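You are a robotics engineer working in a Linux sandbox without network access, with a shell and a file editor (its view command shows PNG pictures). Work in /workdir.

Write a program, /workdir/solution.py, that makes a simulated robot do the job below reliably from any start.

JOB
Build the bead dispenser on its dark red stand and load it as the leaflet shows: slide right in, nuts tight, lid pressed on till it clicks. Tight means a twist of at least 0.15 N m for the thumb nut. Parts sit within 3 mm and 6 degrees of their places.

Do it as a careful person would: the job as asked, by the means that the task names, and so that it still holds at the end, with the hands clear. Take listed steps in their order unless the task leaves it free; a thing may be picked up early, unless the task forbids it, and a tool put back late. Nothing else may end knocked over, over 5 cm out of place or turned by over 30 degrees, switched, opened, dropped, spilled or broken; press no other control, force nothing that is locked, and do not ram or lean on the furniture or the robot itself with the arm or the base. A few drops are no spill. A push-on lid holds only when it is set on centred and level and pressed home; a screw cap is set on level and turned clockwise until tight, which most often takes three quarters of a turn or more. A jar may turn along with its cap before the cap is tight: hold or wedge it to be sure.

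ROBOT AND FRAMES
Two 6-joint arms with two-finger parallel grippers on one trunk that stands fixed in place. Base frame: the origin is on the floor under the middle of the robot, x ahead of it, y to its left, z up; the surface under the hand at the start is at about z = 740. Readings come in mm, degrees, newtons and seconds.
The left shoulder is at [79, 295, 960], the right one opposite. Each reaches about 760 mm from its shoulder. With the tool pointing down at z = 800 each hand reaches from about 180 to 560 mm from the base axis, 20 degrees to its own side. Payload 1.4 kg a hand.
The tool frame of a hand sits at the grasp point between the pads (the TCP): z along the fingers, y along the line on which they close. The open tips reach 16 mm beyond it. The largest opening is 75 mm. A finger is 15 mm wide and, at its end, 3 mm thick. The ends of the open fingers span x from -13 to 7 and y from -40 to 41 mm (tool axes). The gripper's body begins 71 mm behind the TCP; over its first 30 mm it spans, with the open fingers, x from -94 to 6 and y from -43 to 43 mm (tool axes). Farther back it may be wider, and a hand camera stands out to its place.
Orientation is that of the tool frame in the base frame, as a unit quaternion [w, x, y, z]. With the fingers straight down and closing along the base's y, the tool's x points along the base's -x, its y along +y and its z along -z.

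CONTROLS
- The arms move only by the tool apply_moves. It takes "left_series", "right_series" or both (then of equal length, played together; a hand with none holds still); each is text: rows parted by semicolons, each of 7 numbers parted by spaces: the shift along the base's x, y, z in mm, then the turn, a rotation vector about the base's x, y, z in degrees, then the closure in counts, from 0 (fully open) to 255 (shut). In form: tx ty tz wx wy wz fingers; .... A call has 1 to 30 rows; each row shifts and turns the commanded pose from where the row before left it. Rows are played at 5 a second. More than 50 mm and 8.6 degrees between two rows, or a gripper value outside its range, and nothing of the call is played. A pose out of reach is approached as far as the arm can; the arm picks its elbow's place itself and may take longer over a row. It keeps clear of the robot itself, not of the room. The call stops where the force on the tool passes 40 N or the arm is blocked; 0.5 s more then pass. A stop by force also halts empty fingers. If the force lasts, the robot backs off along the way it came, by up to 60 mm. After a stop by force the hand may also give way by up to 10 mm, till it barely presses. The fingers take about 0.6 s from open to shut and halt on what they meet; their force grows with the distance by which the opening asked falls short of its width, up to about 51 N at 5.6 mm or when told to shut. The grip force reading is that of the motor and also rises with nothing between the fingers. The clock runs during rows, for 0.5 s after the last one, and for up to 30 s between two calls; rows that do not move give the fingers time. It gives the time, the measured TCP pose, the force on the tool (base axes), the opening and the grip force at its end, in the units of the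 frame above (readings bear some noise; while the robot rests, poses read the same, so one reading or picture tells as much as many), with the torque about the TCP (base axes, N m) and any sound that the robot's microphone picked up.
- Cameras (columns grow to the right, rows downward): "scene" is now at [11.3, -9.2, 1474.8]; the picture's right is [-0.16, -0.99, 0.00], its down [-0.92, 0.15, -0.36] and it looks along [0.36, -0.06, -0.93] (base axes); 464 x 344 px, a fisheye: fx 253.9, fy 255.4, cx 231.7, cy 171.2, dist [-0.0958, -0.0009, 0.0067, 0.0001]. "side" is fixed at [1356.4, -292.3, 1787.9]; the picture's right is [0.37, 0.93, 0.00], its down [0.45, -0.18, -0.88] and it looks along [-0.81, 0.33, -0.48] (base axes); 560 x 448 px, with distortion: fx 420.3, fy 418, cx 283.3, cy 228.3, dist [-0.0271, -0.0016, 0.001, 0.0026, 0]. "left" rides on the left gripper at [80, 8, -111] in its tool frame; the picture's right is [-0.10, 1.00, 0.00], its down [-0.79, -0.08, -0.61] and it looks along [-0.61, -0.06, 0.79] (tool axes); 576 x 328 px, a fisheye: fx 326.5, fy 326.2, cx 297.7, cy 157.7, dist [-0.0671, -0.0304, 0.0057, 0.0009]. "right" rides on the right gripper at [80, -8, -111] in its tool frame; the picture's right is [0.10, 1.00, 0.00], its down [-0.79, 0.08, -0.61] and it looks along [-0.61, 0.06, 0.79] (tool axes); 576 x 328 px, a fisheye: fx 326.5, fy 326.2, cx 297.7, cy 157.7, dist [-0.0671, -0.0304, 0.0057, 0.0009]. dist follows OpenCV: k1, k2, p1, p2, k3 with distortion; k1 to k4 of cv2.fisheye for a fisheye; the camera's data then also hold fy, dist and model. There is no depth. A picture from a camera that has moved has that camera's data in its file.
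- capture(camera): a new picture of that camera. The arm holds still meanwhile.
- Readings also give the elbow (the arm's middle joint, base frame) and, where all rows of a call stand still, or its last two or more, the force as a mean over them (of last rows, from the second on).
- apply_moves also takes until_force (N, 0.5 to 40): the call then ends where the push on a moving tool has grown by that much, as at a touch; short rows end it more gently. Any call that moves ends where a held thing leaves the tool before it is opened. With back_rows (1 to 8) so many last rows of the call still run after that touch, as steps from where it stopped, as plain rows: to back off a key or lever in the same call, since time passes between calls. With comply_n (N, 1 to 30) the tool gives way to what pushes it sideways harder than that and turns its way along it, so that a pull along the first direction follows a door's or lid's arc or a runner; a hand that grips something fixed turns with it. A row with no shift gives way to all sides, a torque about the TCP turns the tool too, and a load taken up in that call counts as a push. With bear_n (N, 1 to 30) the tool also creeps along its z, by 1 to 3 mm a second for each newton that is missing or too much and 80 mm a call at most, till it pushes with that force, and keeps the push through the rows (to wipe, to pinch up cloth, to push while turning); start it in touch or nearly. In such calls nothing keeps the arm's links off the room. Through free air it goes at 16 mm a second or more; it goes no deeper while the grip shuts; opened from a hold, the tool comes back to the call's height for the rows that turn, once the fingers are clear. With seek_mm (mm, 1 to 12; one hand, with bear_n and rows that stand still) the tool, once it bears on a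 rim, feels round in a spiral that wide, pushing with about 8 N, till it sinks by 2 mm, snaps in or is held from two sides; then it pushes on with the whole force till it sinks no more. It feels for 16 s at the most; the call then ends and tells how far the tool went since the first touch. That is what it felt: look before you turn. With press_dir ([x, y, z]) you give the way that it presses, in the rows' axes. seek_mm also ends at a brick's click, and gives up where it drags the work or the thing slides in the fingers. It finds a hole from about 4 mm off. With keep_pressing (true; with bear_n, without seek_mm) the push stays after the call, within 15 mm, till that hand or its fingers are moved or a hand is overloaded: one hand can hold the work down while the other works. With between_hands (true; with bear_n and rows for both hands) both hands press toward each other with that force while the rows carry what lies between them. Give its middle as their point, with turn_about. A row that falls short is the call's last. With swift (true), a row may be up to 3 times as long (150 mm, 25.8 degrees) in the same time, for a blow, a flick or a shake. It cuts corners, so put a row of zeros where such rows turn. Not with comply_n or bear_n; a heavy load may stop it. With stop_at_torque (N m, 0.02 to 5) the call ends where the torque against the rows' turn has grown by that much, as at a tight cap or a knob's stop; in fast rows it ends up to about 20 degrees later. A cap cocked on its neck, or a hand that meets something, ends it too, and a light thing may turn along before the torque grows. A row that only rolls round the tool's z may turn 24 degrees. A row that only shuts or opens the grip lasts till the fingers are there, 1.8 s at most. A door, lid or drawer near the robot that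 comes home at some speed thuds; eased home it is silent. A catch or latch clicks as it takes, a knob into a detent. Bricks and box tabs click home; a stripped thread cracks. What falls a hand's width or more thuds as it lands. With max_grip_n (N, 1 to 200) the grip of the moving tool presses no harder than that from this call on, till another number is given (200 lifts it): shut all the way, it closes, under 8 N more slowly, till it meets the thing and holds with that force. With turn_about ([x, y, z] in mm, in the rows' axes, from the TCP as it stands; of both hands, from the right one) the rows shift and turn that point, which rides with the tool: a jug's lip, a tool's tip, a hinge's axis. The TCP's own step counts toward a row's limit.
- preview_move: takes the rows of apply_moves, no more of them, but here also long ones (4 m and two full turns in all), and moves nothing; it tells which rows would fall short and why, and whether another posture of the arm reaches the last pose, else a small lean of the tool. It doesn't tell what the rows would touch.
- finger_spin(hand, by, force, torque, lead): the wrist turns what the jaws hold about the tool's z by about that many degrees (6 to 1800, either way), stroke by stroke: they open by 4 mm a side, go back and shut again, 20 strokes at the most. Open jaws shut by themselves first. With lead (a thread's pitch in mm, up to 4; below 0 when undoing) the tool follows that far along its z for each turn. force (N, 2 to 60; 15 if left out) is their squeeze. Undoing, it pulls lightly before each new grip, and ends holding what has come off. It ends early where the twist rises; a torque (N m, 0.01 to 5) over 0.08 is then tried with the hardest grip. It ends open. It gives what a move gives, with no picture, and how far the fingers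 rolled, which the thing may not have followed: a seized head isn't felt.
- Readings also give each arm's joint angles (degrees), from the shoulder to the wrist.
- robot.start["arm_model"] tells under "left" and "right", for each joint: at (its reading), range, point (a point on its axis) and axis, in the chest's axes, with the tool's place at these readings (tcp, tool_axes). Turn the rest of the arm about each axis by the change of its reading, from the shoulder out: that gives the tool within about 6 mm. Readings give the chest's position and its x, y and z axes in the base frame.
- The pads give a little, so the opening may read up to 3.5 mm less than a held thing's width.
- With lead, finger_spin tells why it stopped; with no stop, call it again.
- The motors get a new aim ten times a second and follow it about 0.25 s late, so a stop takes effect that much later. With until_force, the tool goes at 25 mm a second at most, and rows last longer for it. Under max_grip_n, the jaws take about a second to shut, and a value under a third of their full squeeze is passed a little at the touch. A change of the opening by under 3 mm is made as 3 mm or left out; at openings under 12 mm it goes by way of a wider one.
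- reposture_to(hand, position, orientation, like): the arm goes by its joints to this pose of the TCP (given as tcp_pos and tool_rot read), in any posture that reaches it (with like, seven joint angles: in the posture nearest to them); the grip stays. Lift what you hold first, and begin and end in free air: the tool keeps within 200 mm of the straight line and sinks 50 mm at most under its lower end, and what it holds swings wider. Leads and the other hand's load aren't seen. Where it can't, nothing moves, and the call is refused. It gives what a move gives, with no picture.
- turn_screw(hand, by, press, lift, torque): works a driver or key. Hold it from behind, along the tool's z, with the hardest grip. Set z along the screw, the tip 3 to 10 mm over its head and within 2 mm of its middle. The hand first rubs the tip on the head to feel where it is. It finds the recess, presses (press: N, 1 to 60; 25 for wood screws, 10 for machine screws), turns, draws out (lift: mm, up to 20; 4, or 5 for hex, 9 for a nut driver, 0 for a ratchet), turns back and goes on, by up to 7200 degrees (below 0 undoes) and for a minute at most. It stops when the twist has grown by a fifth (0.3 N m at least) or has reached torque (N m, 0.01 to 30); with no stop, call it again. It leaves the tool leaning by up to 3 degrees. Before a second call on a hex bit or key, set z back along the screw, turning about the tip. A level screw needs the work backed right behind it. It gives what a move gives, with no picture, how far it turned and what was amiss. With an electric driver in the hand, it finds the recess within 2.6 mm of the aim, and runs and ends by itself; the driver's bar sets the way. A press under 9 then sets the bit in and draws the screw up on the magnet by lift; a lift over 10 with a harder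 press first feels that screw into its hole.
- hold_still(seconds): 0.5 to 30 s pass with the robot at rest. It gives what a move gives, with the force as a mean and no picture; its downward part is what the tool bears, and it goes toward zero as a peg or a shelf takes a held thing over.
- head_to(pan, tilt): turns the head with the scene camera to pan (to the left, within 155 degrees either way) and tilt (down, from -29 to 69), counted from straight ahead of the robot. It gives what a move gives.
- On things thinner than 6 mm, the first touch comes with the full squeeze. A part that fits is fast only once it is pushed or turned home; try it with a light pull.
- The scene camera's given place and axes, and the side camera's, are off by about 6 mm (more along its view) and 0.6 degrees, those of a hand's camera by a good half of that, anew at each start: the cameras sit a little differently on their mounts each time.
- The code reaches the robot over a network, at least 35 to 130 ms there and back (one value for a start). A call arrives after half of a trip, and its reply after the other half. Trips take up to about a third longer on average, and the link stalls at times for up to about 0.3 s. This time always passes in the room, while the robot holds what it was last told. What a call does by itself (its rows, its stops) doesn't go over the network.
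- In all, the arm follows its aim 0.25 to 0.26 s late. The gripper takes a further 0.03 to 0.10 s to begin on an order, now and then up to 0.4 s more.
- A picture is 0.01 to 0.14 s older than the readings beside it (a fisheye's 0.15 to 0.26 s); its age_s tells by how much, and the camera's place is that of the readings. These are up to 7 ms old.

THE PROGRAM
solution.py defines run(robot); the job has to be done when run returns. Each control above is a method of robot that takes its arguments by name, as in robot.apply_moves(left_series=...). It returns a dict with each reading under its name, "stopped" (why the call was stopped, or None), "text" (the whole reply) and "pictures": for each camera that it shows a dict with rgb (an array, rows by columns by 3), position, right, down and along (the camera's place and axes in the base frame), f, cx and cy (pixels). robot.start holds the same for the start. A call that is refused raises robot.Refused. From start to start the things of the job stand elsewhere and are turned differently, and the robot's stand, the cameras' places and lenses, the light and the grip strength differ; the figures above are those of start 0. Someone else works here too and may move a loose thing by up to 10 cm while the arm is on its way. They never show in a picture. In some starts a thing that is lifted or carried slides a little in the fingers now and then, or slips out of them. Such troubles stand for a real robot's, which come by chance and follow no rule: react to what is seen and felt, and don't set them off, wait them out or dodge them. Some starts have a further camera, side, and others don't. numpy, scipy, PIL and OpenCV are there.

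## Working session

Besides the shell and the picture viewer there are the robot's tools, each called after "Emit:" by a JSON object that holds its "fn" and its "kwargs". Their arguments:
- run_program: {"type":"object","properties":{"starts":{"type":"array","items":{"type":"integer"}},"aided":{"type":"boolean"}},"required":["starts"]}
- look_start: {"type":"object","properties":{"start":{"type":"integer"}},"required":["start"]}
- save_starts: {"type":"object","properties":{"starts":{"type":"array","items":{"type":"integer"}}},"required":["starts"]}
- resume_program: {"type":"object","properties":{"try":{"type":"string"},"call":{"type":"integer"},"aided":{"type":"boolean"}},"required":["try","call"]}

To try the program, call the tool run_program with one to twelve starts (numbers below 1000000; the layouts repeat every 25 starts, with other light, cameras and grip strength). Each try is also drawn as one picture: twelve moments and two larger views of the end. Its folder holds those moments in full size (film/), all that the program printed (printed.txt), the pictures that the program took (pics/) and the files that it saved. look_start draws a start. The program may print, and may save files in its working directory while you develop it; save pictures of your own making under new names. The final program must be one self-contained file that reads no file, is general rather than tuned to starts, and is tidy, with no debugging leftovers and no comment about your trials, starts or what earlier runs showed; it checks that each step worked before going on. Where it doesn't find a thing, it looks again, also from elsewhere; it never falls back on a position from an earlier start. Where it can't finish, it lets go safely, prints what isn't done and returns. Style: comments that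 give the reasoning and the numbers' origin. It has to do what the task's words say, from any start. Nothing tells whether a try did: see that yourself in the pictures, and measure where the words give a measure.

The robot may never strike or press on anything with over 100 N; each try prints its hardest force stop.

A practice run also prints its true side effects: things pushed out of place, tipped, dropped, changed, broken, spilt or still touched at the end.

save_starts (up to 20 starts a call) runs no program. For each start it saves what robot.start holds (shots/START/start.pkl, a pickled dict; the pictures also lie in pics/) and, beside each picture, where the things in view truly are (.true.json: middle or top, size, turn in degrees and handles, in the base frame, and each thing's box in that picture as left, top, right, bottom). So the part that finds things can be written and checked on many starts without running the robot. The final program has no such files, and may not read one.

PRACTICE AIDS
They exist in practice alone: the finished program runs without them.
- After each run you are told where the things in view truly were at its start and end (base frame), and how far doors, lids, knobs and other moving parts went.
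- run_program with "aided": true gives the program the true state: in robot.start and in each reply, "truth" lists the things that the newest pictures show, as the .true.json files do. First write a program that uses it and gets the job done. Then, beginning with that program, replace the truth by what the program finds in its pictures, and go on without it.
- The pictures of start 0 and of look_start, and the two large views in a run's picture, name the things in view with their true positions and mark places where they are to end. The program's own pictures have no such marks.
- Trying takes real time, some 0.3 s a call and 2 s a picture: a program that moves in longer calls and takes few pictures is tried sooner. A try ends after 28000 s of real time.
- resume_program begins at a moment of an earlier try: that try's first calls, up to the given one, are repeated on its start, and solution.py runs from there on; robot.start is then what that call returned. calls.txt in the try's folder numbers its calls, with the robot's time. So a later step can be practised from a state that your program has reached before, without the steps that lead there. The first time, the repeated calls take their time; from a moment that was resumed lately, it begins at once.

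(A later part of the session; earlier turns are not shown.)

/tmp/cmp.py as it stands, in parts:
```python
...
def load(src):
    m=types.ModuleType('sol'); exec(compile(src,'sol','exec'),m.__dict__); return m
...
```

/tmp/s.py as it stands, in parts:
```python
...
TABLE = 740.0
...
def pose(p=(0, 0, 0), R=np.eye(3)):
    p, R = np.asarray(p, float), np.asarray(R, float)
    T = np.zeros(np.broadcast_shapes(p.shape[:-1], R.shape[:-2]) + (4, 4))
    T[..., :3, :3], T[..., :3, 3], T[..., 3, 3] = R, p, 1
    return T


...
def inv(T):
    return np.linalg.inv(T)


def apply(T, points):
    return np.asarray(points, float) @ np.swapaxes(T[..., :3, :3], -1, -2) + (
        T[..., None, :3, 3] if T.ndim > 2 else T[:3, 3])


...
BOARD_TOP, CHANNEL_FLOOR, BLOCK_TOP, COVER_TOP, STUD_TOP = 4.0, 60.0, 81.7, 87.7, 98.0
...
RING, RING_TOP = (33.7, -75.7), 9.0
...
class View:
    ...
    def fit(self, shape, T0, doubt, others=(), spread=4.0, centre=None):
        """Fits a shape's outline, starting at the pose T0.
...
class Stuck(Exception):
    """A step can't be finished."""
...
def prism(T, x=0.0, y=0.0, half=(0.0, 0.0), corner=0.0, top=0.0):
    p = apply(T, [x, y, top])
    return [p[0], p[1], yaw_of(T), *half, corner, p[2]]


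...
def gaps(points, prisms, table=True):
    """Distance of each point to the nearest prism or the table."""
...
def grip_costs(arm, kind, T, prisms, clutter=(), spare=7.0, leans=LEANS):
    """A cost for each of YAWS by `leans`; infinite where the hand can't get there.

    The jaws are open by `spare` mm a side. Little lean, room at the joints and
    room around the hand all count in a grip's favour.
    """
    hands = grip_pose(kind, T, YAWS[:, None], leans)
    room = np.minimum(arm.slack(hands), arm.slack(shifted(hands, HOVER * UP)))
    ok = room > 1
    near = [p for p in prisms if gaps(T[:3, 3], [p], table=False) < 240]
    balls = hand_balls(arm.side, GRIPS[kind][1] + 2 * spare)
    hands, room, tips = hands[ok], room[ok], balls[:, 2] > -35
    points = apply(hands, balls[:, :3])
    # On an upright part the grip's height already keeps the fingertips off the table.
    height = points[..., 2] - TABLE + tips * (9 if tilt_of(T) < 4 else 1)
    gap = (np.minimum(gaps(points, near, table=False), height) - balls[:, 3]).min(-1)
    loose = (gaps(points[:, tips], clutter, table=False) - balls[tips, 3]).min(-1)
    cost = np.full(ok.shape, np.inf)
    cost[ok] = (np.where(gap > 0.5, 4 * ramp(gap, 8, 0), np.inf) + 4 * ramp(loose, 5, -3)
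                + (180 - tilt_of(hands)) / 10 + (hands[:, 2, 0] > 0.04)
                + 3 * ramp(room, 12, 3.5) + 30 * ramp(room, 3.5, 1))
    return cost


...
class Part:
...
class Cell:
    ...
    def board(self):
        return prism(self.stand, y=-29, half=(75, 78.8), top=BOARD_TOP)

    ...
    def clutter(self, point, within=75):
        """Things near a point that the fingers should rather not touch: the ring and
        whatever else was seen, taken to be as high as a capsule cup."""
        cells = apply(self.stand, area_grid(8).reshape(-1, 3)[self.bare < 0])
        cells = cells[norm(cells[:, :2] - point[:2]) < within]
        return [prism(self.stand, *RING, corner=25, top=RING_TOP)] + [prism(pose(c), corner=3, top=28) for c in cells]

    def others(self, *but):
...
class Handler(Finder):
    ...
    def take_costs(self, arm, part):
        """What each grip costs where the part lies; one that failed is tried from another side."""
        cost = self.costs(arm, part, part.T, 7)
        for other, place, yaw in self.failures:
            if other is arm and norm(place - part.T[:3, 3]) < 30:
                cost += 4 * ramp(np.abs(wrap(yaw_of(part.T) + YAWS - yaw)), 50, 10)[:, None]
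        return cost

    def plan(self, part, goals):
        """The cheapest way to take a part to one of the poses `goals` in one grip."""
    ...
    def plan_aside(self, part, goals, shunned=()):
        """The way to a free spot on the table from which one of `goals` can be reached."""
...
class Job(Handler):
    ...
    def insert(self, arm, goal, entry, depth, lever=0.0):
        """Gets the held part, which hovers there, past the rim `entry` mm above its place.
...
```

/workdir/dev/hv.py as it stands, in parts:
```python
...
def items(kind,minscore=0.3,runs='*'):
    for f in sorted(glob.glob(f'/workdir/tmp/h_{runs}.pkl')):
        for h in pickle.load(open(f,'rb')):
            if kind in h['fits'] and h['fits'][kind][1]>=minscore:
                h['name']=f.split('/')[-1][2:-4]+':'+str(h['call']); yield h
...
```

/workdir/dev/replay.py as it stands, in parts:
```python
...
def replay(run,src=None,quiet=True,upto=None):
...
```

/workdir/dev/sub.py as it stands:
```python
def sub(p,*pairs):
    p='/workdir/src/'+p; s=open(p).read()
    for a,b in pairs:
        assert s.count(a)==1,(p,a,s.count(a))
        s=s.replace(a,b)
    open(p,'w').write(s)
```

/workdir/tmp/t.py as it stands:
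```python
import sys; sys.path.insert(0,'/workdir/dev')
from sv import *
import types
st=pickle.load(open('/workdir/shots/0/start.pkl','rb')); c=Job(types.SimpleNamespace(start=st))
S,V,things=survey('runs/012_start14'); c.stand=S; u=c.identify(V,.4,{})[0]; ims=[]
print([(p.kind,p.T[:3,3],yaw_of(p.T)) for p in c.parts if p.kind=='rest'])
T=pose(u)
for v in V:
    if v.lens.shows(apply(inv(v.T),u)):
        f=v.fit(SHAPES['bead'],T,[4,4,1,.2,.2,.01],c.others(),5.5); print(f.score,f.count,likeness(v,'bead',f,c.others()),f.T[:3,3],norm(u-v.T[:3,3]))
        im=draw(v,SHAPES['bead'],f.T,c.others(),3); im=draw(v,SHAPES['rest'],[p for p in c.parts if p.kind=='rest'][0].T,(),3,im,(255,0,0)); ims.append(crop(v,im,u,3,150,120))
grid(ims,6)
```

```bash
cd /workdir; cat src/h_handle.py
```

```text
# ---------------------------------------------------------- picking and placing

Plan = collections.namedtuple("Plan", "cost arm yaw lean goal", defaults=(np.inf, None, 0, 0, None))

# Squeeze in N: gentle on the thin cup and the beads, else all that the fingers
# have, since the slide hangs 56 mm off its knob and the lid has to be pressed.
SQUEEZE = {"cup": 25, "bead": 25}
# Leaning more than this, the camera would touch the table when the tube is stood up.
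MOST_LEAN = 65


def cheapest(take, put, turns):
    """Least cost, and the indices of turn, yaw and lean, of one grip that serves
    two places, where the part is turned by one of `turns` steps of YAWS."""
    total = np.array([take + np.roll(put, -turn, 0) for turn in turns])
    return total.min(), *np.unravel_index(total.argmin(), total.shape)


class Handler(Finder):

    def __init__(self, robot):
        super().__init__(robot)
        self.failures = []      # arm, place and hand yaw of each grip that went wrong

    def costs(self, arm, part, T, spare):
        """The costs of the grips on a part at T; the camera should see it past all else."""
        prisms = self.obstacles(part)
        sight = apply(grip_pose(part.kind, T, YAWS[:, None], LEANS), np.outer(np.linspace(0.3, 0.8, 6), arm.mount[:3, 3]))
        hidden = ramp(gaps(sight, prisms, table=False).min(-1), 15, 0)
        # From 30 degrees of lean on, the tube's foot is below the picture.
        blind = (part.kind == "tube") * ramp(LEANS, 30, 50)
        return grip_costs(arm, part.kind, T, prisms, self.clutter(T[:3, 3]), spare) + 10 * hidden + 3 * blind

    def take_costs(self, arm, part):
        """What each grip costs where the part lies; one that failed is tried from another side."""
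        cost = self.costs(arm, part, part.T, 7)
        for other, place, yaw in self.failures:
            if other is arm and norm(place - part.T[:3, 3]) < 30:
                cost += 4 * ramp(np.abs(wrap(yaw_of(part.T) + YAWS - yaw)), 50, 10)[:, None]
        return cost

    def plan(self, part, goals):
        """The cheapest way to take a part to one of the poses `goals` in one grip."""
        best = Plan()
        for arm in self.arms.values():
            take = self.take_costs(arm, part)
            for goal in goals if np.isfinite(take).any() else ():
                put = self.costs(arm, part, goal, 4)
                cost, k, i, j = cheapest(take, put, range(len(YAWS)) if part.kind in ROUND else [0])
                plan = Plan(cost, arm, YAWS[i], LEANS[j], goal @ upright([0, 0, 0], YAWS[k]))
                if part.kind == "bead":
                    # A ball may be picked up with one lean and let go with another.
                    (i, j), (k, m) = (np.unravel_index(c.argmin(), c.shape) for c in (take, put))
                    turn = grip_pose("bead", goal, YAWS[k], LEANS[m]) @ inv(grip_pose("bead", np.eye(4), YAWS[i], LEANS[j]))
                    plan = Plan(take.min() + put.min(), arm, YAWS[i], LEANS[j],
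                                twist(np.r_[0, 0, 0, rotvec(turn[:3, :3])], apply(goal, BEAD * UP)) @ pose(goal[:3, 3]))
                best = min(best, plan, key=lambda p: p.cost)
        return best

    def free_spots(self, part, shunned=()):
        """Roomy places for a part's grip point on bare table, well away from the points `shunned`."""
        grid = area_grid(8)
        points = apply(self.stand, grid.reshape(-1, 3))
        room = 8 * cv2.distanceTransform(np.uint8(self.bare >= 0).reshape(grid.shape[:2]), cv2.DIST_L2, 3).ravel()
        room = np.minimum(room, gaps(points + UP, self.obstacles(part), table=False))
        # The bench's front edge is 360 mm from the stand; nothing is put within 100 mm of it.
        room[(self.bare <= 0) | (grid[..., 1].ravel() < -260) | (points[:, 0] < 200)] = 0
        for point in shunned:
            room[norm(points - point) < 190] = 0
        merit = np.minimum(room, 90) - 0.15 * np.abs(points[:, 1]) - 0.15 * np.abs(points[:, 0] - 380)
        merit[room < 35] = -np.inf
        for _ in range(10):
            if np.isfinite(merit.max()):
                yield points[merit.argmax()]
                merit[norm(points - points[merit.argmax()]) < 70] = -np.inf

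    def plan_aside(self, part, goals, shunned=()):
        """The way to a free spot on the table from which one of `goals` can be reached."""
        best, prisms, steps = Plan(), self.obstacles(part), np.arange(len(YAWS))
        takes = {arm: self.take_costs(arm, part) for arm in self.arms.values()}
        puts = {arm: np.min([self.costs(arm, part, goal, 4) for goal in goals], 0) for arm in self.arms.values()}
        for spot in self.free_spots(part, shunned):
            poses = upright(spot, YAWS) @ pose([-GRIPS[part.kind][0], 0, 0])
            here = {arm: grip_costs(arm, part.kind, poses[0], prisms) for arm in self.arms.values()}
            onward = np.min([[cheapest(puts[arm], here[arm], [k])[0] for k in steps] for arm in here], 0)
            if part.kind in ROUND:
                onward[:] = onward.min()
            balls = part.balls()
            room = (gaps(apply(poses, balls[:, :3]), prisms + self.clutter(spot, 170), table=False) - balls[:, 3]).min(1)
            onward += np.where(room > 10, 2 * ramp(room, 40, 10), np.inf)
            for arm, k in itertools.product(here, steps):
                cost, _, i, j = cheapest(takes[arm], here[arm], [k])
                best = min(best, Plan(cost + onward[k], arm, YAWS[i], LEANS[j], poses[k]), key=lambda p: p.cost)
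        return best

    # ------------------------------------------------------------------ picking

    def refit(self, arm, part, doubt=None, shifts=(0,)):
        """Fits a resting part in a new picture; `doubt` is the last fit's covariance.

        The stand isn't used here. That way the pictures taken on the way down
        share one frame, and together they tell how far off the part is.
        """
        view, others = arm.picture(), self.others(part)
        turn = 0.01 if part.kind in ROUND else 5
        if doubt is None:
            flat = tilt_of(part.T) < 4 and part.T[2, 3] < TABLE + 15
            doubt = np.diag(np.square([5, 5, 4 if part.kind == "bead" else 2, 0.4, 0.4, turn] if flat else [5, 5, 4, 4, 4, 5]))
        doubt = doubt + np.diag(np.square([0.4, 0.4, 0.3, 0.1, 0.1, turn / 50]))
        fit = view.fit_around(part.shape, part.T, doubt, shifts, others, 8 if len(shifts) > 1 else 5.5)
        like = likeness(view, part.kind, fit, others)[0]
        print("  refit", round(fit.score, 2), round(like, 2), fit.count, difference(fit.T, part.T))  # DEV
        # The search is good to a few mm. There, a clear outline or the right colours
        # will do, as glare may spoil either; farther off it takes both.
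        if sum([like > 0.25, fit.score > 0.5, norm(difference(fit.T, part.T)[:3]) < 10]) < 2 or fit.score < 0.35 or fit.count < 15:
            return None
        part.T = fit.T
        return fit.cov

    def take(self, part, plan):
        """Grips a resting part, lifts it and measures how it sits in the hand."""
        arm, (x, width, _) = plan.arm, GRIPS[part.kind]
        print("TAKE", part.kind, arm.side, round(plan.cost, 1), plan.lean, plan.yaw, part.T[:3, 3])  # DEV

        def grip(above):
            return shifted(grip_pose(part.kind, levelled(part.kind, part.T), plan.yaw, plan.lean), above * UP)

        def missed(why):
            self.failures.append((arm, part.T[:3, 3], yaw_of(part.T) + plan.yaw))
            arm.jaws(width + 14)
            arm.go(way_up(arm, arm.hand, grip(HOVER)[2, 3])[-1])
            arm.resync(1)
            return Lost(part, why)

        arm.closure = closure_for(width + 14)
        for _ in range(3):
            if not self.travel(arm, grip(HOVER)):
                raise missed("the hand can't get there")
            before = part.T
            doubt = self.refit(arm, part, None, (-9, 0, 9))
            if doubt is None:
                raise missed("it isn't where it was")
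            if norm(difference(part.T, before)[:3]) < 6:
                break
        for above in (15, 0):
            stopped = arm.go(grip(above))
            if not above and not stopped:
                arm.settle(grip(0), 0.8, tries=3)
            if stopped or norm(difference(arm.hand, grip(above))[:3]) > (9 if above else 4):
                raise missed("the hand can't get down to it")
            nearer = self.refit(arm, part, doubt)
            doubt = doubt if nearer is None else nearer
        arm.settle(grip(0), 1.2, tries=2)
        arm.jaws(0, max_grip_n=SQUEEZE.get(part.kind, 200))
        print("  closed", arm.opening, difference(arm.hand, grip(0))[:3])  # DEV
        # The pads give, so the opening reads up to 3.5 mm short.
        if not -4.5 < arm.opening - width < 2:
            raise missed("the fingers didn't close on it")
        grasp = inv(arm.hand) @ part.T
        arm.held, arm.grasp = part, shifted(grasp, [0, -apply(grasp, [x, 0, 0])[1], 0])
        arm.go(shifted(arm.hand, HOVER * UP))
        self.check_grasp(arm, self.look(arm))

    def check_grasp(self, arm, view):
        """Fits the held part in the picture and updates its pose in the hand.

        The fingers hide its flanks, so its size tells little about its distance;
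        that stays as it was measured on the table, unless it has slid.
        """
        part, centre = arm.held, view.hand[:3, 3]
        others, along = self.others(part), (centre - view.T[:3, 3]) / norm(centre - view.T[:3, 3])
        if view.hidden(part.shape, part.T, others):
            print("   HIDDEN")  # DEV
            return
        tilt, turn = (0.01 if part.kind == "bead" else 1.5), (0.01 if part.kind in ROUND else 2)
        doubt = np.diag(np.square([1.5, 1.5, 1.5, tilt, tilt, turn]))
        doubt[:3, :3] -= (1.5 ** 2 - 0.15 ** 2) * np.outer(along, along)
        fit = view.fit(part.shape, part.T, doubt, others, 5.5, centre)
        if fit.score < 0.4:
            wide = view.fit_around(part.shape, part.T, [3, 3, 3, 3 * tilt, 3 * tilt, 2 * turn], (-8, -4, 0, 4, 8), others, 8, centre)
            print("   WIDE", round(fit.score, 2), round(wide.score, 2), difference(wide.T, part.T))  # DEV
            fit = wide if wide.score > fit.score + 0.15 else fit
        print("   held", round(fit.score, 2), fit.count, difference(fit.T, part.T), "anchor", round(view.anchor.score, 2), view.anchor.count)  # DEV
        if fit.score > 0.3 and fit.count >= 15:
            part.T, arm.grasp = fit.T, inv(view.hand) @ fit.T

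    def in_the_way(self, part, goals):
        """The loose parts that lie in a part's place, or that make it much harder to get it there."""
        cost, goal = self.plan(part, goals).cost, goals[0][:3, 3]
        for other in [p for p in self.parts if p is not part and not p.done and p.kind != "rest"]:
            gap = norm(other.T[:2, 3] - goal[:2]) - (GRIPS[part.kind][1] + GRIPS[other.kind][1]) / 2
            if gap < 6 and other.T[2, 3] > goal[2] - 10:
                yield other
            elif cost > 10 and min(gap, norm(other.T[:3, 3] - part.T[:3, 3])) < 130:
                self.parts.remove(other)
                easier = self.plan(part, goals).cost < cost - 5
                self.parts.append(other)
                if easier:
                    yield other

    def make_room(self, part, goals):
        """Sets aside one thing that is in a part's way, if there is one; tells whether it did."""
        for other in self.in_the_way(part, goals):
            plan = self.plan_aside(other, [self.on_stand(0, 0, TUBE_TOP)], [part.T[:3, 3], goals[0][:3, 3]])
            print("ROOM", other.kind, plan.cost)  # DEV
            if plan.cost < 40 and tilt_of(other.T) <= 30:
                self.set_aside(other, plan)
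                return True
        return False

    def fetch(self, kind, goals):
        """Picks up a part so that it can go to one of `goals`; gives the arm and that goal."""
        for _ in range(6):
            loose = [p for p in self.parts if p.kind == kind and not p.done]
            if all(tilt_of(p.T) > 30 for p in loose):
                self.stand_up(loose[0])
                continue
            loose = [p for p in loose if tilt_of(p.T) <= 30]
            plan, part = min(((self.plan(p, goals), p) for p in loose), key=lambda option: option[0].cost)
            if self.make_room(part, goals):
                continue
            detour, other = min(((self.plan_aside(p, goals), p) for p in loose), key=lambda option: option[0].cost)
            # Setting a part down on the way has to be worth a second grip.
            if plan.cost < detour.cost + 4:
                self.take(part, plan)
                return plan.arm, plan.goal
            if not detour.arm:
                break
            self.set_aside(other, detour)
        raise Stuck(f"no hand can take the {kind} to its place")

    # ------------------------------------------------------------------ placing

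    def carry(self, arm, T, step=6.0, **options):
        """Moves the held part straight to T; gives how far from there it got."""
        arm.go(T @ inv(arm.grasp), step=step, **options)
        return difference(arm.hand @ arm.grasp, T)

    def lower(self, arm, T, lag=6.5):
        """Sends the held part down to T in steps of 2 mm; gives the last step's pose.

        It ends at a click, at a push of 24 N, or where the part stays `lag` mm
        behind: friction accounts for 2 mm of that, and each further mm is a push
        of 0.7 N with the arm stretched out and of 2 N with it bent. The push would
        drive a leaning hand outward and tip it, so each step steers it back.
        """
        arm.bias[2], top = 0, difference(arm.hand @ arm.grasp, T)[2]
        for above in np.linspace(top, 0, 2 + int(abs(top) / 2))[1:]:
            error = self.carry(arm, shifted(T, above * UP))
            print("     low", round(above, 1), error, arm.reply[arm.side + "_force"])  # DEV
            if error[2] > lag or "snap" in arm.reply["text"] or arm.reply[arm.side + "_force"][2] > 24:
                break
            arm.bias = np.clip(arm.bias - error * [0.6, 0.6, 0, 0.4, 0.4, 0.4], -lag, lag)
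        return shifted(T, above * UP)

    def let_go(self, arm):
        """Stops pushing, opens and rises clear of the part.

        It opens by 4 mm a side, but by 10 on top of the tube, where there is room.
        """
        arm.play(between(arm.side, arm.aim, arm.read, 12))
        part = arm.unhand()
        arm.jaws(GRIPS[part.kind][1] + (20 if part.kind in ("tube", "lid") else 8))
        arm.go(way_up(arm, arm.hand, arm.hand[2, 3] + HOVER)[-1])

    def set_down(self, arm, T):
        for _ in range(3):
            if self.travel(arm, shifted(T, HOVER * UP) @ inv(arm.grasp)):
                break
            self.bare[norm(apply(self.stand, area_grid(8).reshape(-1, 3)) - T[:3, 3]) < 50] = -1
            T = self.spot_for(arm)
        self.check_grasp(arm, self.look(arm))
        # A descending hand stops 1 to 2 mm short, and the table's height is known to 2 mm.
        self.carry(arm, shifted(T, -3 * UP))
        part = arm.held
        self.let_go(arm)
        part.T = upright([*part.T[:2, 3], TABLE], yaw_of(part.T) if part.kind not in ROUND else 0)

    def spot_for(self, arm):
        """The free spot and turn at which the hand can best set down what it holds.

        That is upright if the grip allows it, and as far above the table as the hand then needs.
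        """
        (x, width, _), balls, options = GRIPS[arm.held.kind], self.balls(arm), []
        rest = pose([-x, 0, 0]) if 180 - tilt_of(arm.grasp) < MOST_LEAN + 5 else pose(width / 2 * UP, arm.held.T[:3, :3])
        lowest = (apply(rest @ inv(arm.grasp), balls[:, :3])[:, 2] - balls[:, 3])[balls[:, 2] < -35].min()
        for spot in self.free_spots(arm.held):
            poses = upright(spot + max(0, 5 - lowest) * UP, YAWS) @ rest
            hands = poses @ inv(arm.grasp)
            room = (gaps(apply(hands, balls[:, :3]), self.obstacles(), table=False) - balls[:, 3]).min(1)
            room = np.minimum(room, 3 * arm.slack(hands))
            options.append((room.max(), poses[room.argmax()]))
        if not options:
            raise Stuck("there is no free spot on the table")
        return max(options, key=lambda option: option[0])[1]

    def put_back(self, arm):
        """Sets the held part down on the table, and gives it."""
        part = arm.held
        arm.go(way_up(arm, arm.hand, arm.hand[2, 3] + HOVER)[-1])
        self.set_down(arm, self.spot_for(arm))
        return part

    def stand_up(self, part):
        """Takes a part that lies on its side, and swings the hand until it is upright.

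        Where no such grip is within reach, it is laid down nearer by for the next try.
        """
        leans, plan = np.arange(-140, 141, 5), Plan()
        # The farther the hand leans at the end, the higher it has to let go of a nut.
        ends = np.where((leans >= 10 - MOST_LEAN) & (leans <= MOST_LEAN), np.abs(leans) / 7, 30)
        for arm in self.arms.values():
            cost = ends + grip_costs(arm, part.kind, part.T, self.obstacles(part), self.clutter(part.T[:3, 3]), 7, leans)
            i, j = np.unravel_index(cost.argmin(), cost.shape)
            plan = min(plan, Plan(cost[i, j], arm, YAWS[i], leans[j]), key=lambda p: p.cost)
        if not plan.arm:
            raise Stuck(f"the {part.kind} lies on its side where no hand can take it")
        self.take(part, plan)
        self.look_again(self.put_back(plan.arm))

    def set_aside(self, part, plan):
        print("ASIDE", plan.goal[:3, 3])  # DEV
        self.take(part, plan)
        self.set_down(plan.arm, plan.goal)

    def bring(self, arm, T):
        """Takes the held part to 10 mm above T, and anchors the arm on the way."""
        self.sight(arm, shifted(T, 10 * UP) @ inv(arm.grasp))
        self.check_grasp(arm, arm.view)
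        self.follow(arm, shifted(T, 10 * UP) @ inv(arm.grasp))
        self.check_grasp(arm, self.look(arm))

    def line_up(self, arm, T, lever=0.0):
        """Holds the part at T, as truly as the pictures can tell."""
        for _ in range(3):
            arm.go(T @ inv(arm.grasp))
            arm.settle(T @ inv(arm.grasp), 0.6, lever, 4)
            self.check_grasp(arm, self.look(arm))
            error = difference(arm.held.T, T)
            print("  line", error, self.true_error(arm.held))  # DEV
            if norm(error[:2]) + lever * np.radians(abs(error[5])) < 1 and abs(error[2]) < 2:
                return
```

```bash
cd /workdir; cat src/i_job.py
```

```text
# -------------------------------------------------------------------- the job

class Guesses:
    """Where a hole may truly be, counted from where the pictures put it.

    They are off by about 2 mm along the line of sight and by 0.7 mm across it;
    one time in four, when little of the stand shows, by 2.5 mm to any side.
    """

    def __init__(self, arm, place):
        random, sight = np.random.default_rng(0), place[:3, 3] - (arm.hand @ arm.mount)[:3, 3]
        self.spots = random.normal(0, 0.7, (2000, 3)) + np.outer(random.normal(0, 2, 2000), sight / norm(sight))
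        self.spots[::4, :2] += random.normal(0, 2.5, (500, 2))
        self.odds, self.heights, self.last = np.ones(2000), [], np.zeros(3)

    @property
    def level(self):
        """The height of the rim."""
        return max(self.heights, default=0.0)

    def missed(self, at, on_top=False):
        """A part sent to the last guess has come to rest at `at`, so the hole is over a
        millimetre from both. If it rests flat `on_top`, its height also tells the error
        along the line of sight."""
        for spot, kept in ((at, 0.25), (self.last, 0.7)):
            self.odds *= np.maximum(kept, ramp(norm(self.spots[:, :2] - spot[:2]), 0.4, 1.5))
        self.heights += [at[2]] * bool(on_top)

    def best(self):
        odds = self.odds
        if self.heights:
            odds = odds * (0.05 + np.exp(-0.5 * ((self.spots[:, 2] - self.level) / 0.5) ** 2))
        near = np.exp(-0.5 * (norm(self.spots[:400, None, :2] - self.spots[:, :2]) / 0.8) ** 2)
        self.last = self.spots[(near @ odds).argmax()] * [1, 1, 0]
        return self.last


class Job(Handler):

    def prepare(self):
        """Finds the stand, calibrates both arms on it and finds the parts."""
        for arm in self.arms.values():
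            self.park(arm)
        best = Fit(None)
        for pan, tilt in ((0, 55), (-30, 55), (30, 55), (0, 42), (-50, 45), (50, 45)):
            self.robot.head_to(pan=pan, tilt=tilt)
            time.sleep(0.3)
            picture = self.robot.capture(camera="scene")["pictures"]["scene"]
            best = max(best, self.find_stand(View(picture, camera_pose(picture))), key=lambda fit: fit.score)
            print("stand", best.score, None if best.T is None else (best.T[:3, 3], yaw_of(best.T)))  # DEV
            if best.score > 0.6:
                break
        if best.score < 0.3:
            raise Stuck("can't find the stand")
        self.stand = upright([*best.T[:2, 3], TABLE], yaw_of(best.T))
        for arm in self.arms.values():
            if not any(self.calibrate(arm) for _ in range(2)):
                raise Stuck(f"the {arm.side} camera can't make out the stand")
            print(arm.side, "mount", difference(arm.mount, arm.nominal), "off", arm.errors)  # DEV
        self.search()

    def insert(self, arm, goal, entry, depth, lever=0.0):
        """Gets the held part, which hovers there, past the rim `entry` mm above its place.

        It is lined up and sent `depth` mm farther. The arm gives, so if it lands
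        on the rim it just stays there. It is then circled a little, and if that
        doesn't help, lifted and tried again where the hole now most likely is.
        """
        rim = shifted(goal, entry * UP)
        guesses, aim = Guesses(arm, rim), rim
        for _ in range(10):
            self.line_up(arm, shifted(aim, 5 * UP), lever)
            low = self.lower(arm, shifted(aim, -depth * UP))
            for circled in (False, True):
                if circled:
                    turns = np.arange(1, 15) * np.pi / 3.5
                    arm.go(*[nudged(low, [r * np.cos(t), r * np.sin(t), 0, 0, 0, (lever > 0) * np.sin(1.5 * t)]) @ inv(arm.grasp)
                             for r, t in zip(np.linspace(1, 2.5, 14), turns)], low @ inv(arm.grasp))
                    self.lower(arm, shifted(aim, -depth * UP))
                self.check_grasp(arm, self.look(arm))
                at = difference(arm.held.T, rim)[:3]
                if lever:
                    at[2] = apply(arm.held.T, arm.held.balls()[:, :3] * [1, 1, 0])[:, 2].max() - rim[2, 3]
                print("  PECK", difference(aim, rim)[:2], circled, "at", at, arm.reply[arm.side + "_force"], self.true_error(arm.held))  # DEV
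                # In the hole a part gets at least 4 mm lower than on the rim.
                if at[2] < guesses.level - 2.7 and norm(at[:2]) < 4:
                    return
                guesses.missed(at, arm.held.kind == "nut" and norm(at[:2]) < 4)
            aim = shifted(rim, guesses.best())
            arm.bias[:] = 0
            self.carry(arm, shifted(arm.held.T, (6 - at[2]) * UP))
        raise Lost(self.put_back(arm), "it didn't go in, and needs a new grip")

    def confirm(self, arm, part, place, within=2.5):
        """Whether a part shows in its place, from where the hand is or from other sides.

        A seated part shows up to 2 mm off and one that is perched on a rim 3 mm
        or more, so all clear views count, and not just the best.
        """
        doubt, others, errors = [2, 2, 1, 2, 2, 0.01 if part.kind in ROUND else 2], self.others(part), []
        for turn in (None, 35, -35, 0, 70, -70):
            if turn is not None and not self.look_at(arm, place[:3, 3], turn):
                continue
            fit = self.look(arm).fit(part.shape, place, doubt, others, 5.5)
            error = difference(fit.T, place)
            print("  left", part.kind, round(fit.score, 2), fit.count, error, self.true_error(Part(part.kind, fit.T)))  # DEV
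            if fit.score > 0.35 and fit.count >= 25 and not arm.view.hidden(part.shape, place, others):
                errors.append(max(norm(error[:3]) / within, norm(error[3:]) / 4.5))
                if np.mean(errors) < 1:
                    return True
        return False

    def leave(self, arm, place):
        """Lets go. Gives the part if it stays in its place, else notes where it is."""
        part = arm.held
        self.let_go(arm)
        if self.confirm(arm, part, place):
            part.T, part.done = place, True
            return part
        doubt = [6, 6, 6, 8, 8, 0.01 if part.kind in ROUND else 6]
        fit = arm.view.fit_around(part.shape, place, doubt, (-8, 0, 8), self.others(part), 8)
        if fit.score < 0.5:
            raise Lost(part, "it didn't stay in its place")
        part.T = fit.T
        return None

    def look_at(self, arm, point, turn, ways=((230, 50), (280, 42), (340, 35), (420, 30))):
        """Takes the hand to where it sees a point, at one of the distances and elevations `ways`."""
        spots = (self.viewpoint(arm, point, d, e, turn * share) for share in (1, 0.5, 0) for d, e in ways)
        spot = next((T for T in spots if T is not None), None)
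        return spot is not None and self.travel(arm, spot)

    def merge(self, part):
        """From now on a fitted part counts toward the stand's outline."""
        self.stand_shape = self.stand_shape.joined(part.shape, apply(inv(self.stand), part.T[:3, 3]))
        part.shape = None

    def fit_slide(self):
        # It is lowered in 5 mm short of the channel's end, and pushed 5 mm past it.
        arm, goal = self.fetch("slide", [self.on_stand(SLIDE_HOME + 5, 0, CHANNEL_FLOOR)])
        self.bring(arm, shifted(goal, 27 * UP))
        self.insert(arm, goal, BLOCK_TOP - CHANNEL_FLOOR, 7, lever=60)
        self.carry(arm, goal)
        for x in (-5, -2.5):
            self.carry(arm, self.on_stand(SLIDE_HOME + x, 0, CHANNEL_FLOOR))
        part = self.leave(arm, self.on_stand(SLIDE_HOME, 0, CHANNEL_FLOOR))
        if part:
            self.merge(part)
        return part

    def fit_cover(self):
        arm, goal = self.fetch("cover", [self.on_stand(0, 0, BLOCK_TOP, yaw) for yaw in (0, 180)])
        self.bring(arm, shifted(goal, 21 * UP))
        self.insert(arm, goal, STUD_TOP - BLOCK_TOP, 7, lever=53)
        self.carry(arm, shifted(goal, -2 * UP))
        part = self.leave(arm, goal)
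        if part:
            self.merge(part)
        return part

    def fit_nut(self, stud):
        """Sets a nut on a stud, where it sinks freely by 5 mm, and screws it down."""
        place = self.on_stand(*stud, COVER_TOP)
        arm, goal = self.fetch("nut", [place])
        self.bring(arm, shifted(goal, 15 * UP))
        self.insert(arm, goal, STUD_TOP - COVER_TOP, 8)
        self.carry(arm, shifted(goal, (NUT_STARTED - 2) * UP))
        nut = self.leave(arm, shifted(place, NUT_STARTED * UP))
        if nut:
            nut.T = place
            if not any(self.tighten(nut) for _ in range(3)):
                raise Stuck("a nut doesn't get tight")
            self.merge(nut)
        return nut

    def stroke_range(self, nut):
        """The arm and lean that can swing farthest about a nut, and the ends of that swing."""
        best = (-np.inf,)
        for arm in self.arms.values():
            cost = grip_costs(arm, "nut", nut.T, self.obstacles(nut), spare=5)
            for lean in LEANS[LEANS >= 0]:
                free = np.tile(cost[:, LEANS == lean].ravel() - lean / 10 < 4, 2)
                for i, yaw in enumerate(YAWS):
                    n = np.argmin(np.r_[free[i:i + 25], False])
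                    if n > 4 and n - lean / 8 > best[0]:
                        best = n - lean / 8, arm, lean, yaw, YAWS[i] + 5 * (n - 1)
        if len(best) == 1:
            raise Stuck("no hand can turn the nut")
        return best[1:]

    def tighten(self, nut):
        """Turns a nut clockwise, stroke by stroke, until it resists with over 0.2 N m.

        The hand leans, so it swings about the stud instead of rolling its wrist.
        A free nut reads only the joints' friction, about 0.07 N m. On a seated
        one the pads slip over the knurl, and the twist swings between next to
        nothing and 0.4 to 0.7 N m. So near the end of the thread, which takes 6
        turns, it is read every 6 degrees, and three high readings mean tight.
        """
        arm, lean, low, high = self.stroke_range(nut)
        print("TIGHTEN", arm.side, lean, low, high)  # DEV

        def at(yaw, above):
            return shifted(grip_pose("nut", nut.T, yaw, lean), above * UP)

        def twist_felt():
            return arm.reply[arm.side + "_ft_torque"][2]

        yaw, turns, free, hard, wary = (low + high) / 2, 0.0, [0.1], 0, True
        arm.closure = closure_for(32)
        self.sight(arm, at(yaw, 35))
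        self.follow(arm, at(yaw, 30))
        self.look(arm)
        arm.go(at(yaw, 3))
        self.look(arm)
        while hard < 3 and turns < 10:
            arm.go(*[at(a, 2) for a in np.linspace(yaw, high, 5)], step=36)
            arm.resync(0.4)
            arm.jaws(0, max_grip_n=200)
            if arm.opening < 15:
                break
            hard, limit = 0, np.median(free) + 0.21
            if wary or turns > 5.7:
                for yaw in np.arange(high - 6, low - 1, -6):
                    arm.go(at(yaw, 1), step=15)
                    hard += twist_felt() > limit
                    print("     tq", yaw, twist_felt(), arm.opening)  # DEV
                    if hard == 3 or arm.opening < 15:
                        break
                wary = hard > 0
            else:
                stopped = arm.go(*[at(a, 1) for a in np.linspace(high, low, 5)], step=28, stop_at_torque=0.3)
                yaw = low + wrap(yaw_of(arm.hand @ inv(at(low, 0))))
                wary = bool(stopped) or twist_felt() > limit - 0.08
                free += [twist_felt()] * (not wary)
            turns += max(high - yaw, 20) / 360
            print("  turn", round(high - yaw), round(turns, 1), hard, arm.opening, arm.reply[arm.side + "_ft_torque"], arm.reply[arm.side + "_force"], (arm.reply["stopped"] or "")[:60])  # DEV
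            arm.jaws(32)
        arm.jaws(32)
        arm.go(at(yaw, HOVER))
        # Should it resist early, a picture has to show that it is down on the cover.
        return hard == 3 and (turns > 5.5 or self.confirm(arm, nut, nut.T))

    def fit_cup(self):
        place = self.on_stand(*RING, BOARD_TOP)
        arm, goal = self.fetch("cup", [place])
        # The fingertips have to stay above the ring.
        hand = inv(arm.grasp)
        if hand[2, 3] - tip_depth(180 - tilt_of(hand)) < RING_TOP - BOARD_TOP - 0.5:
            raise Lost(self.put_back(arm), "it rode up in the fingers, and needs a new grip")
        # On its way down it passes within a millimetre of the chute's lip, 26 mm up.
        outward = -0.8 * self.stand[:3, 1]
        self.bring(arm, shifted(goal, 30 * UP))
        self.line_up(arm, shifted(goal, 30 * UP + outward))
        self.carry(arm, shifted(goal, 12 * UP + outward))
        self.insert(arm, goal, RING_TOP - BOARD_TOP, 8)
        return self.leave(arm, goal)

    def fit_tube(self):
        arm, goal = self.fetch("tube", [self.on_stand(0, 0, COVER_TOP)])
        self.bring(arm, shifted(goal, 20 * UP))
        self.insert(arm, goal, SOCKET_TOP - COVER_TOP, 7)
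        self.lower(arm, shifted(goal, -3 * UP))
        return self.leave(arm, goal)

    @property
    def tube(self):
        return next(part for part in self.parts if part.kind == "tube")

    def over_tube(self, arm, goal):
        """Brings the held part above `goal`, and gives that pose set right by the
        tube's mouth: the tube has a degree or two of play in its socket."""
        self.bring(arm, shifted(goal, 10 * UP))
        tube, mouth = self.tube, [0, 0, TUBE_TOP - COVER_TOP]
        fit = arm.view.fit(tube.shape, tube.T, [0.8, 0.8, 0.7, 0.8, 0.8, 0.01], self.others(tube), 5.5)
        print("  mouth", round(fit.score, 2), fit.count, apply(fit.T, mouth) - apply(tube.T, mouth))  # DEV
        return shifted(goal, apply(fit.T, mouth) - apply(tube.T, mouth)) if fit.score > 0.3 else goal

    def load_bead(self):
        arm, goal = self.fetch("bead", [self.on_stand(0, 0, TUBE_TOP + 2)])
        # Opening fingers would catch the tube's rim, so their tips stay 6 mm above it.
        hand = goal @ inv(arm.grasp)
        tips = hand[2, 3] - tip_depth(180 - tilt_of(hand)) - TABLE - TUBE_TOP
        goal = self.over_tube(arm, shifted(goal, max(0, 6 - tips) * UP))
        bead = arm.held
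        try:
            self.line_up(arm, goal)
            self.let_go(arm)
        except Lost:
            # The mouth is 5 mm wider than a bead all round, so one that slips here falls in.
            if norm(bead.T[:2, 3] - goal[:2, 3]) > 5:
                raise
        bead.T, bead.done, bead.shape = self.on_stand(0, 0, CHANNEL_FLOOR), True, None
        if not self.confirm(arm, self.tube, self.tube.T, 4):
            raise Stuck("the tube is no longer in its socket")
        return bead

    def count_beads(self):
        """Checks that the tube holds all three beads, and loads any that went astray."""
        if self.third_bead_shows():
            return True
        counted = next(part for part in self.parts if part.kind == "bead" and part.done)
        self.parts.remove(counted)
        try:
            self.search([self.stand[:3, 3]], strict=True)
        except Stuck:
            print("The top bead doesn't show in the tube, but none lies about either.")
            self.parts.append(counted)
            return True
        self.attempt(self.load_bead)
        return False

    def third_bead_shows(self):
        """Whether the pile of beads reaches above the socket, which takes all three.

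        From 15 degrees above, the purple cover isn't in the background. The milky
        wall pales the bead, so its colour is compared with that higher up.
        """
        top = apply(self.stand, [0, 0, CHANNEL_FLOOR + 5 * BEAD + 3])
        for turn, arm in itertools.product((0, 35, -35), sorted(self.arms.values(), key=lambda a: radius(a.side, top))):
            if self.look_at(arm, top, turn, ((240, 15), (300, 15), (380, 15))):
                view = self.look(arm)
                bead, empty = (view.at(view.looks[PURPLE], top + circle(3, z, n=8)[:, :3]).mean() for z in (0, 30))
                print("  PILE", arm.side, turn, round(bead, 2), round(empty, 2))  # DEV
                if bead > empty + 0.3:
                    return True
        return False

    def fit_lid(self):
        """Presses the lid on until it clicks, which takes about 13 N."""
        arm, goal = self.fetch("lid", [self.on_stand(0, 0, LID_HOME)])
        goal = self.over_tube(arm, goal)
        guesses, aim = Guesses(arm, goal), goal
        for _ in range(10):
            self.line_up(arm, shifted(aim, 11 * UP))
            self.lower(arm, shifted(aim, -2 * UP))
            # On the tube's rim it stays 5.8 mm up; over it, it sinks to the catch.
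            at = difference(arm.hand @ arm.grasp, goal)[:3]
            print("  PECK", difference(aim, goal)[:2], "at", at, self.true_error(arm.held))  # DEV
            if at[2] < 4.5 and "snap" not in arm.reply["text"]:
                self.lower(arm, shifted(aim, -36 * UP), 32)
            if "snap" in arm.reply["text"]:
                lid = arm.held
                self.let_go(arm)
                if not self.confirm(arm, lid, goal, 4):
                    raise Stuck("the lid clicked, but doesn't show on the tube")
                return lid
            guesses.missed(at)
            aim = shifted(goal, guesses.best())
            arm.bias[:] = 0
        raise Lost(self.put_back(arm), "it didn't click, and needs a new grip")

    def attempt(self, step):
        """Repeats a step until it has worked; a lost part is searched for first."""
        for _ in range(6):
            try:
                if step():
                    return
            except Lost as trouble:
                print("Looking again for the", trouble)
                self.look_again(trouble.part)
        raise Stuck("it went wrong six times")

    def withdraw(self):
        """Sets down what a hand still holds, and parks both hands."""
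        moves = [functools.partial(self.put_back, arm) for arm in self.arms.values() if arm.held]
        for move in moves + [functools.partial(self.park, arm) for arm in self.arms.values()]:
            try:
                move()
            except (Lost, Stuck, self.robot.Refused) as trouble:
                print(f"Trouble while withdrawing ({trouble}).")


def run(robot):
    job = Job(robot)
    steps = [("slide", job.fit_slide), ("cover", job.fit_cover)]
    steps += [(f"nut {n}", functools.partial(job.fit_nut, stud)) for n, stud in enumerate(STUDS, 1)]
    steps += [("catch cup", job.fit_cup), ("tube", job.fit_tube)]
    steps += [(f"bead {n}", job.load_bead) for n in (1, 2, 3)]
    steps += [("count of the beads", job.count_beads), ("lid", job.fit_lid)]
    try:
        job.prepare()
        while steps:
            print("STEP", steps[0][0], job.arms["left"].reply["clock"])  # DEV
            job.attempt(steps[0][1])
            steps.pop(0)
        print("Done: the dispenser is built and loaded.")
    except (Stuck, robot.Refused, np.linalg.LinAlgError) as trouble:
        print(f"Stopped ({trouble}). Not done:", ", ".join(name for name, _ in steps))
    job.withdraw()
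```

```bash
cd /workdir; cat dev/sub.py; cat tmp/plans.py; cat /tmp/t.py; cat dev/brief.py; cat build.sh
```

```text
def sub(p,*pairs):
    p='/workdir/src/'+p; s=open(p).read()
    for a,b in pairs:
        assert s.count(a)==1,(p,a,s.count(a))
        s=s.replace(a,b)
    open(p,'w').write(s)
"""plans.py RUN.. : plan costs for the parts as found in those runs, with the current source."""
import sys; sys.path.insert(0,'/workdir/dev')
from replay import *
new=types.ModuleType('new'); exec(open('/workdir/solution.py').read(),new.__dict__)
for run in sys.argv[1:]:
    m=types.ModuleType('sol'); exec(compile(open(run+'/solution.py').read(),'sol','exec'),m.__dict__)
    fake=Fake(pickle.load(open(run+'/log.pkl','rb'))); m.time=types.SimpleNamespace(sleep=lambda t:0,process_time=lambda:0)
    j=m.Job(fake)
    with contextlib.redirect_stdout(io.StringIO()): j.prepare()
    J=new.Job(fake); J.stand=j.stand; J.bare=j.bare; J.parts=[new.Part(p.kind,p.T) for p in j.parts]
    for s in J.arms: J.arms[s].errors=j.arms[s].errors
    G={'slide':[J.on_stand(22,0,60)],'cover':[J.on_stand(0,0,81.7,y) for y in (0,180)],'nut':[J.on_stand(45,28,87.7)],'cup':[J.on_stand(*new.RING,4)],'tube':[J.on_stand(0,0,87.7)],'bead':[J.on_stand(0,0,172)],'lid':[J.on_stand(0,0,164)]}
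    print(run)
    for k,g in G.items():
        for p in [p for p in J.parts if p.kind==k]:
            a,b=J.plan(p,g),J.plan_aside(p,g)
            print('  ',k,p.T[:3,3].round(),round(a.cost,1),a.arm and a.arm.side,a.lean,a.yaw,'| aside',round(b.cost,1),b.arm and (b.arm.side,b.goal[:2,3].round()))
            J.parts.remove(p)
import sys; sys.path.insert(0,'/workdir/dev')
from replay import *
run='/workdir/runs/027_start59'
src=open(run+'/solution.py').read().replace('        raise Stuck(f"no hand can take the {kind} to its place")','        global J; J=self,part,goals\n        raise Stuck(f"no hand can take the {kind} to its place")')
open('/tmp/s.py','w').write(src)
m,rec,f=replay(run,'/tmp/s.py'); j,part,goals=m.J
print(j.stand[:3,3],m.yaw_of(j.stand),part.T[:3,3],[ (p.kind,p.T[:3,3]) for p in j.parts])
for a in j.arms.values():
    print(a.side,a.errors); t=j.take_costs(a,part); p=j.costs(a,part,goals[0],4); print(t.min(0),'\n',p.min(0))
    print(m.grip_costs(a,'nut',part.T,[]).min(0))
print(list(j.free_spots(part)))
"""brief.py RUN.. : one line per step, flags for trouble."""
import sys,re
for run in sys.argv[1:]:
    print('==',run); cur=None; out=[]
    for l in open(run+'/out.txt'):
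        w=l.split()
        if not w: continue
        if w[-1][0]=='#': w=w[:-1]; l=l[:l.rfind('#')]
        if l.startswith('STEP'): out.append([' '.join(w[1:-1])+':']); continue
        if not out: out.append(['prep:'])
        o=out[-1]
        if l.startswith('TAKE'): o.append(f'{w[2][0]}{w[3]}/{w[4]}')
        elif l.startswith('ASIDE'): o.append('ASIDE')
        elif l.startswith('TIGHTEN'): o.append(f'T({w[1][0]}{w[2]})'); o.append('')
        elif w[0]=='turn': o[-1]=f'{w[2]}t,{w[3]}h'
        elif w[0]=='PECK':
            if o[-1].startswith('peck'): o[-1]='peck%d'%(int(o[-1][4:])+1)
            else: o.append('peck1')
        elif w[0]=='left' and w[1]!='mount': o.append(f'c{w[2]}')
        elif w[0]=='PILE': o.append(f'pile{w[3]}')
        elif w[0]=='low' and o[0]=='lid:':
            f=l.strip().rstrip(']').split()[-1]
            if o[-1].startswith('F'): o[-1]='F'+f
            else: o.append('F'+f)
        elif w[0]=='WIDE': o.append('wide')
        elif w[0]=='LAG': o.append('LAG')
        elif re.match('Looking|Stopped|Done|Trace|The top|Trouble|REFUSED|[A-Za-z]*Error',l): o.append('<'+l.strip().replace('Looking again for the ','')[:70]+'>')
    print(' | '.join(' '.join(o) for o in out if len(o)>1))
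#!/bin/bash
# ./build.sh -> final file (DEV lines stripped);  ./build.sh dev -> with the logging harness
cd /workdir
if [ "$1" = dev ]; then (echo 'import os; os.environ["OPENBLAS_NUM_THREADS"]="1"'; cat src/*.py dev/wrap.py dev/main.py) > solution.py
else cat src/*.py | grep -v '# DEV$' > solution.py; fi
python3 -m py_compile solution.py && wc -l solution.py
```

```bash
cd /workdir; cat > /tmp/e.py <<'E'
from sub import sub
sub('e_plan.py',
('''    near = [p for p in prisms if gaps(T[:3, 3], [p], table=False) < 240]
''','''    # The stand's thin board is no obstacle: on it the fingertips just stop 2 mm early.
    near = [p for p in prisms if p[6] > TABLE + BOARD_TOP + 1 and gaps(T[:3, 3], [p], table=False) < 240]
'''))
sub('f_cell.py',
('''the fingers should rather not touch: the ring and
        whatever else was seen, taken to be as high as a capsule cup."""''','''the fingers should rather not touch: the board, the
        ring and whatever else was seen, taken to be as high as a capsule cup."""'''),
('''        return [prism(self.stand, *RING, corner=25, top=RING_TOP)] + [prism(pose(c), corner=3, top=28) for c in cells]
''','''        seen = [prism(pose(c), corner=3, top=28) for c in cells]
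        return [self.board(), prism(self.stand, *RING, corner=25, top=RING_TOP)] + seen
'''))
sub('h_handle.py',
('fit.score < 0.35 or fit.count < 15:','fit.score < 0.35 or fit.count < 10:'))
E
cd dev; PYTHONPATH=. python3 /tmp/e.py; cd ..; ./build.sh dev
cat > /tmp/t.py <<'E'
import sys; sys.path.insert(0,'/workdir/dev')
from replay import *
run='/workdir/runs/027_start59'
src=open(run+'/solution.py').read().replace('        raise Stuck(f"no hand can take the {kind} to its place")','        global J; J=self,part,goals\n        raise Stuck(f"no hand can take the {kind} to its place")')
open('/tmp/s.py','w').write(src)
m,rec,f=replay(run,'/tmp/s.py'); j,part,goals=m.J
pickle.dump(dict(stand=j.stand,bare=j.bare,parts=[(p.kind,p.T,p.done) for p in j.parts],err={s:a.errors for s,a in j.arms.items()},goals=goals,start=f.start),open('/workdir/tmp/s59.pkl','wb'))
E
time python3 /tmp/t.py > /dev/null
cat > /tmp/t2.py <<'E'
import sys,types,pickle,numpy as np
np.set_printoptions(precision=1,suppress=True,linewidth=200)
new=types.ModuleType('new'); exec(open('/workdir/solution.py').read(),new.__dict__)
d=pickle.load(open('/workdir/tmp/s59.pkl','rb'))
J=new.Job(types.SimpleNamespace(start=d['start'])); J.stand=d['stand']; J.bare=d['bare']; J.parts=[]
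for k,T,dn in d['parts']:
    p=new.Part(k,T); p.done=dn; J.parts.append(p)
for s in J.arms: J.arms[s].errors=d['err'][s]
for p in J.parts:
    print(p.kind,p.done,new.apply(new.inv(J.stand),p.T[:3,3]),p.T[:3,3])
    if p.kind=='nut' and not p.done:
        for a in J.arms.values(): print(a.side,J.take_costs(a,p).min(0),'\n',new.grip_costs(a,'nut',p.T,[]).min(0))
        print(J.plan(p,d['goals'])[:4],J.plan_aside(p,d['goals'])[:4])
E
python3 /tmp/t2.py
```

```text
2221 solution.py
cover True [ 0.   0.  81.7] [ 558.78 -301.17  821.7 ]
slide True [17.  0. 60.] [ 546.73 -313.16  800.  ]
rest False [182.3  -50.72  -3.59] [ 393.78 -393.81  736.41]
cup False [ 346.7  -102.23   -0.  ] [ 240.92 -473.27  740.  ]
bead False [196.36 -69.21   8.69] [ 370.77 -390.63  748.69]
bead False [ 160.16 -142.08   -0.04] [ 345.03 -313.44  739.96]
bead False [232.39 -49.41   8.89] [ 359.2  -430.07  748.89]
nut True [45.  28.  87.7] [ 546.63 -352.76  827.7 ]
tube False [267.36  39.56  -0.38] [ 397.17 -517.81  739.62]
lid False [143.91  51.93   0.44] [ 493.4  -439.5   740.44]
nut False [-80.8  -52.49  -0.23] [ 579.02 -206.97  739.77]
left [inf inf inf inf inf inf inf inf inf inf inf inf inf inf inf inf] 
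 [inf inf inf inf inf inf inf inf inf inf inf inf inf inf inf inf]
right [ 5.9   5.57  5.25  5.19  5.39  4.67  7.64 14.68   inf   inf   inf 11.96 10.07  7.94  7.63  9.63] 
 [3.5  3.   2.5  2.24 2.14 1.11 2.21 3.5  2.04 2.   2.5  3.   3.5  4.   4.5  6.51]
(np.float64(9.047356315275051), <new.Arm object at 0x7fd68672aad0>, np.int64(260), np.int64(0)) (np.float64(9.047356315275051), <new.Arm object at 0x7fd68672aad0>, np.int64(260), np.int64(0))
real	0m26.007s
user	0m25.733s
sys	0m0.192s
```

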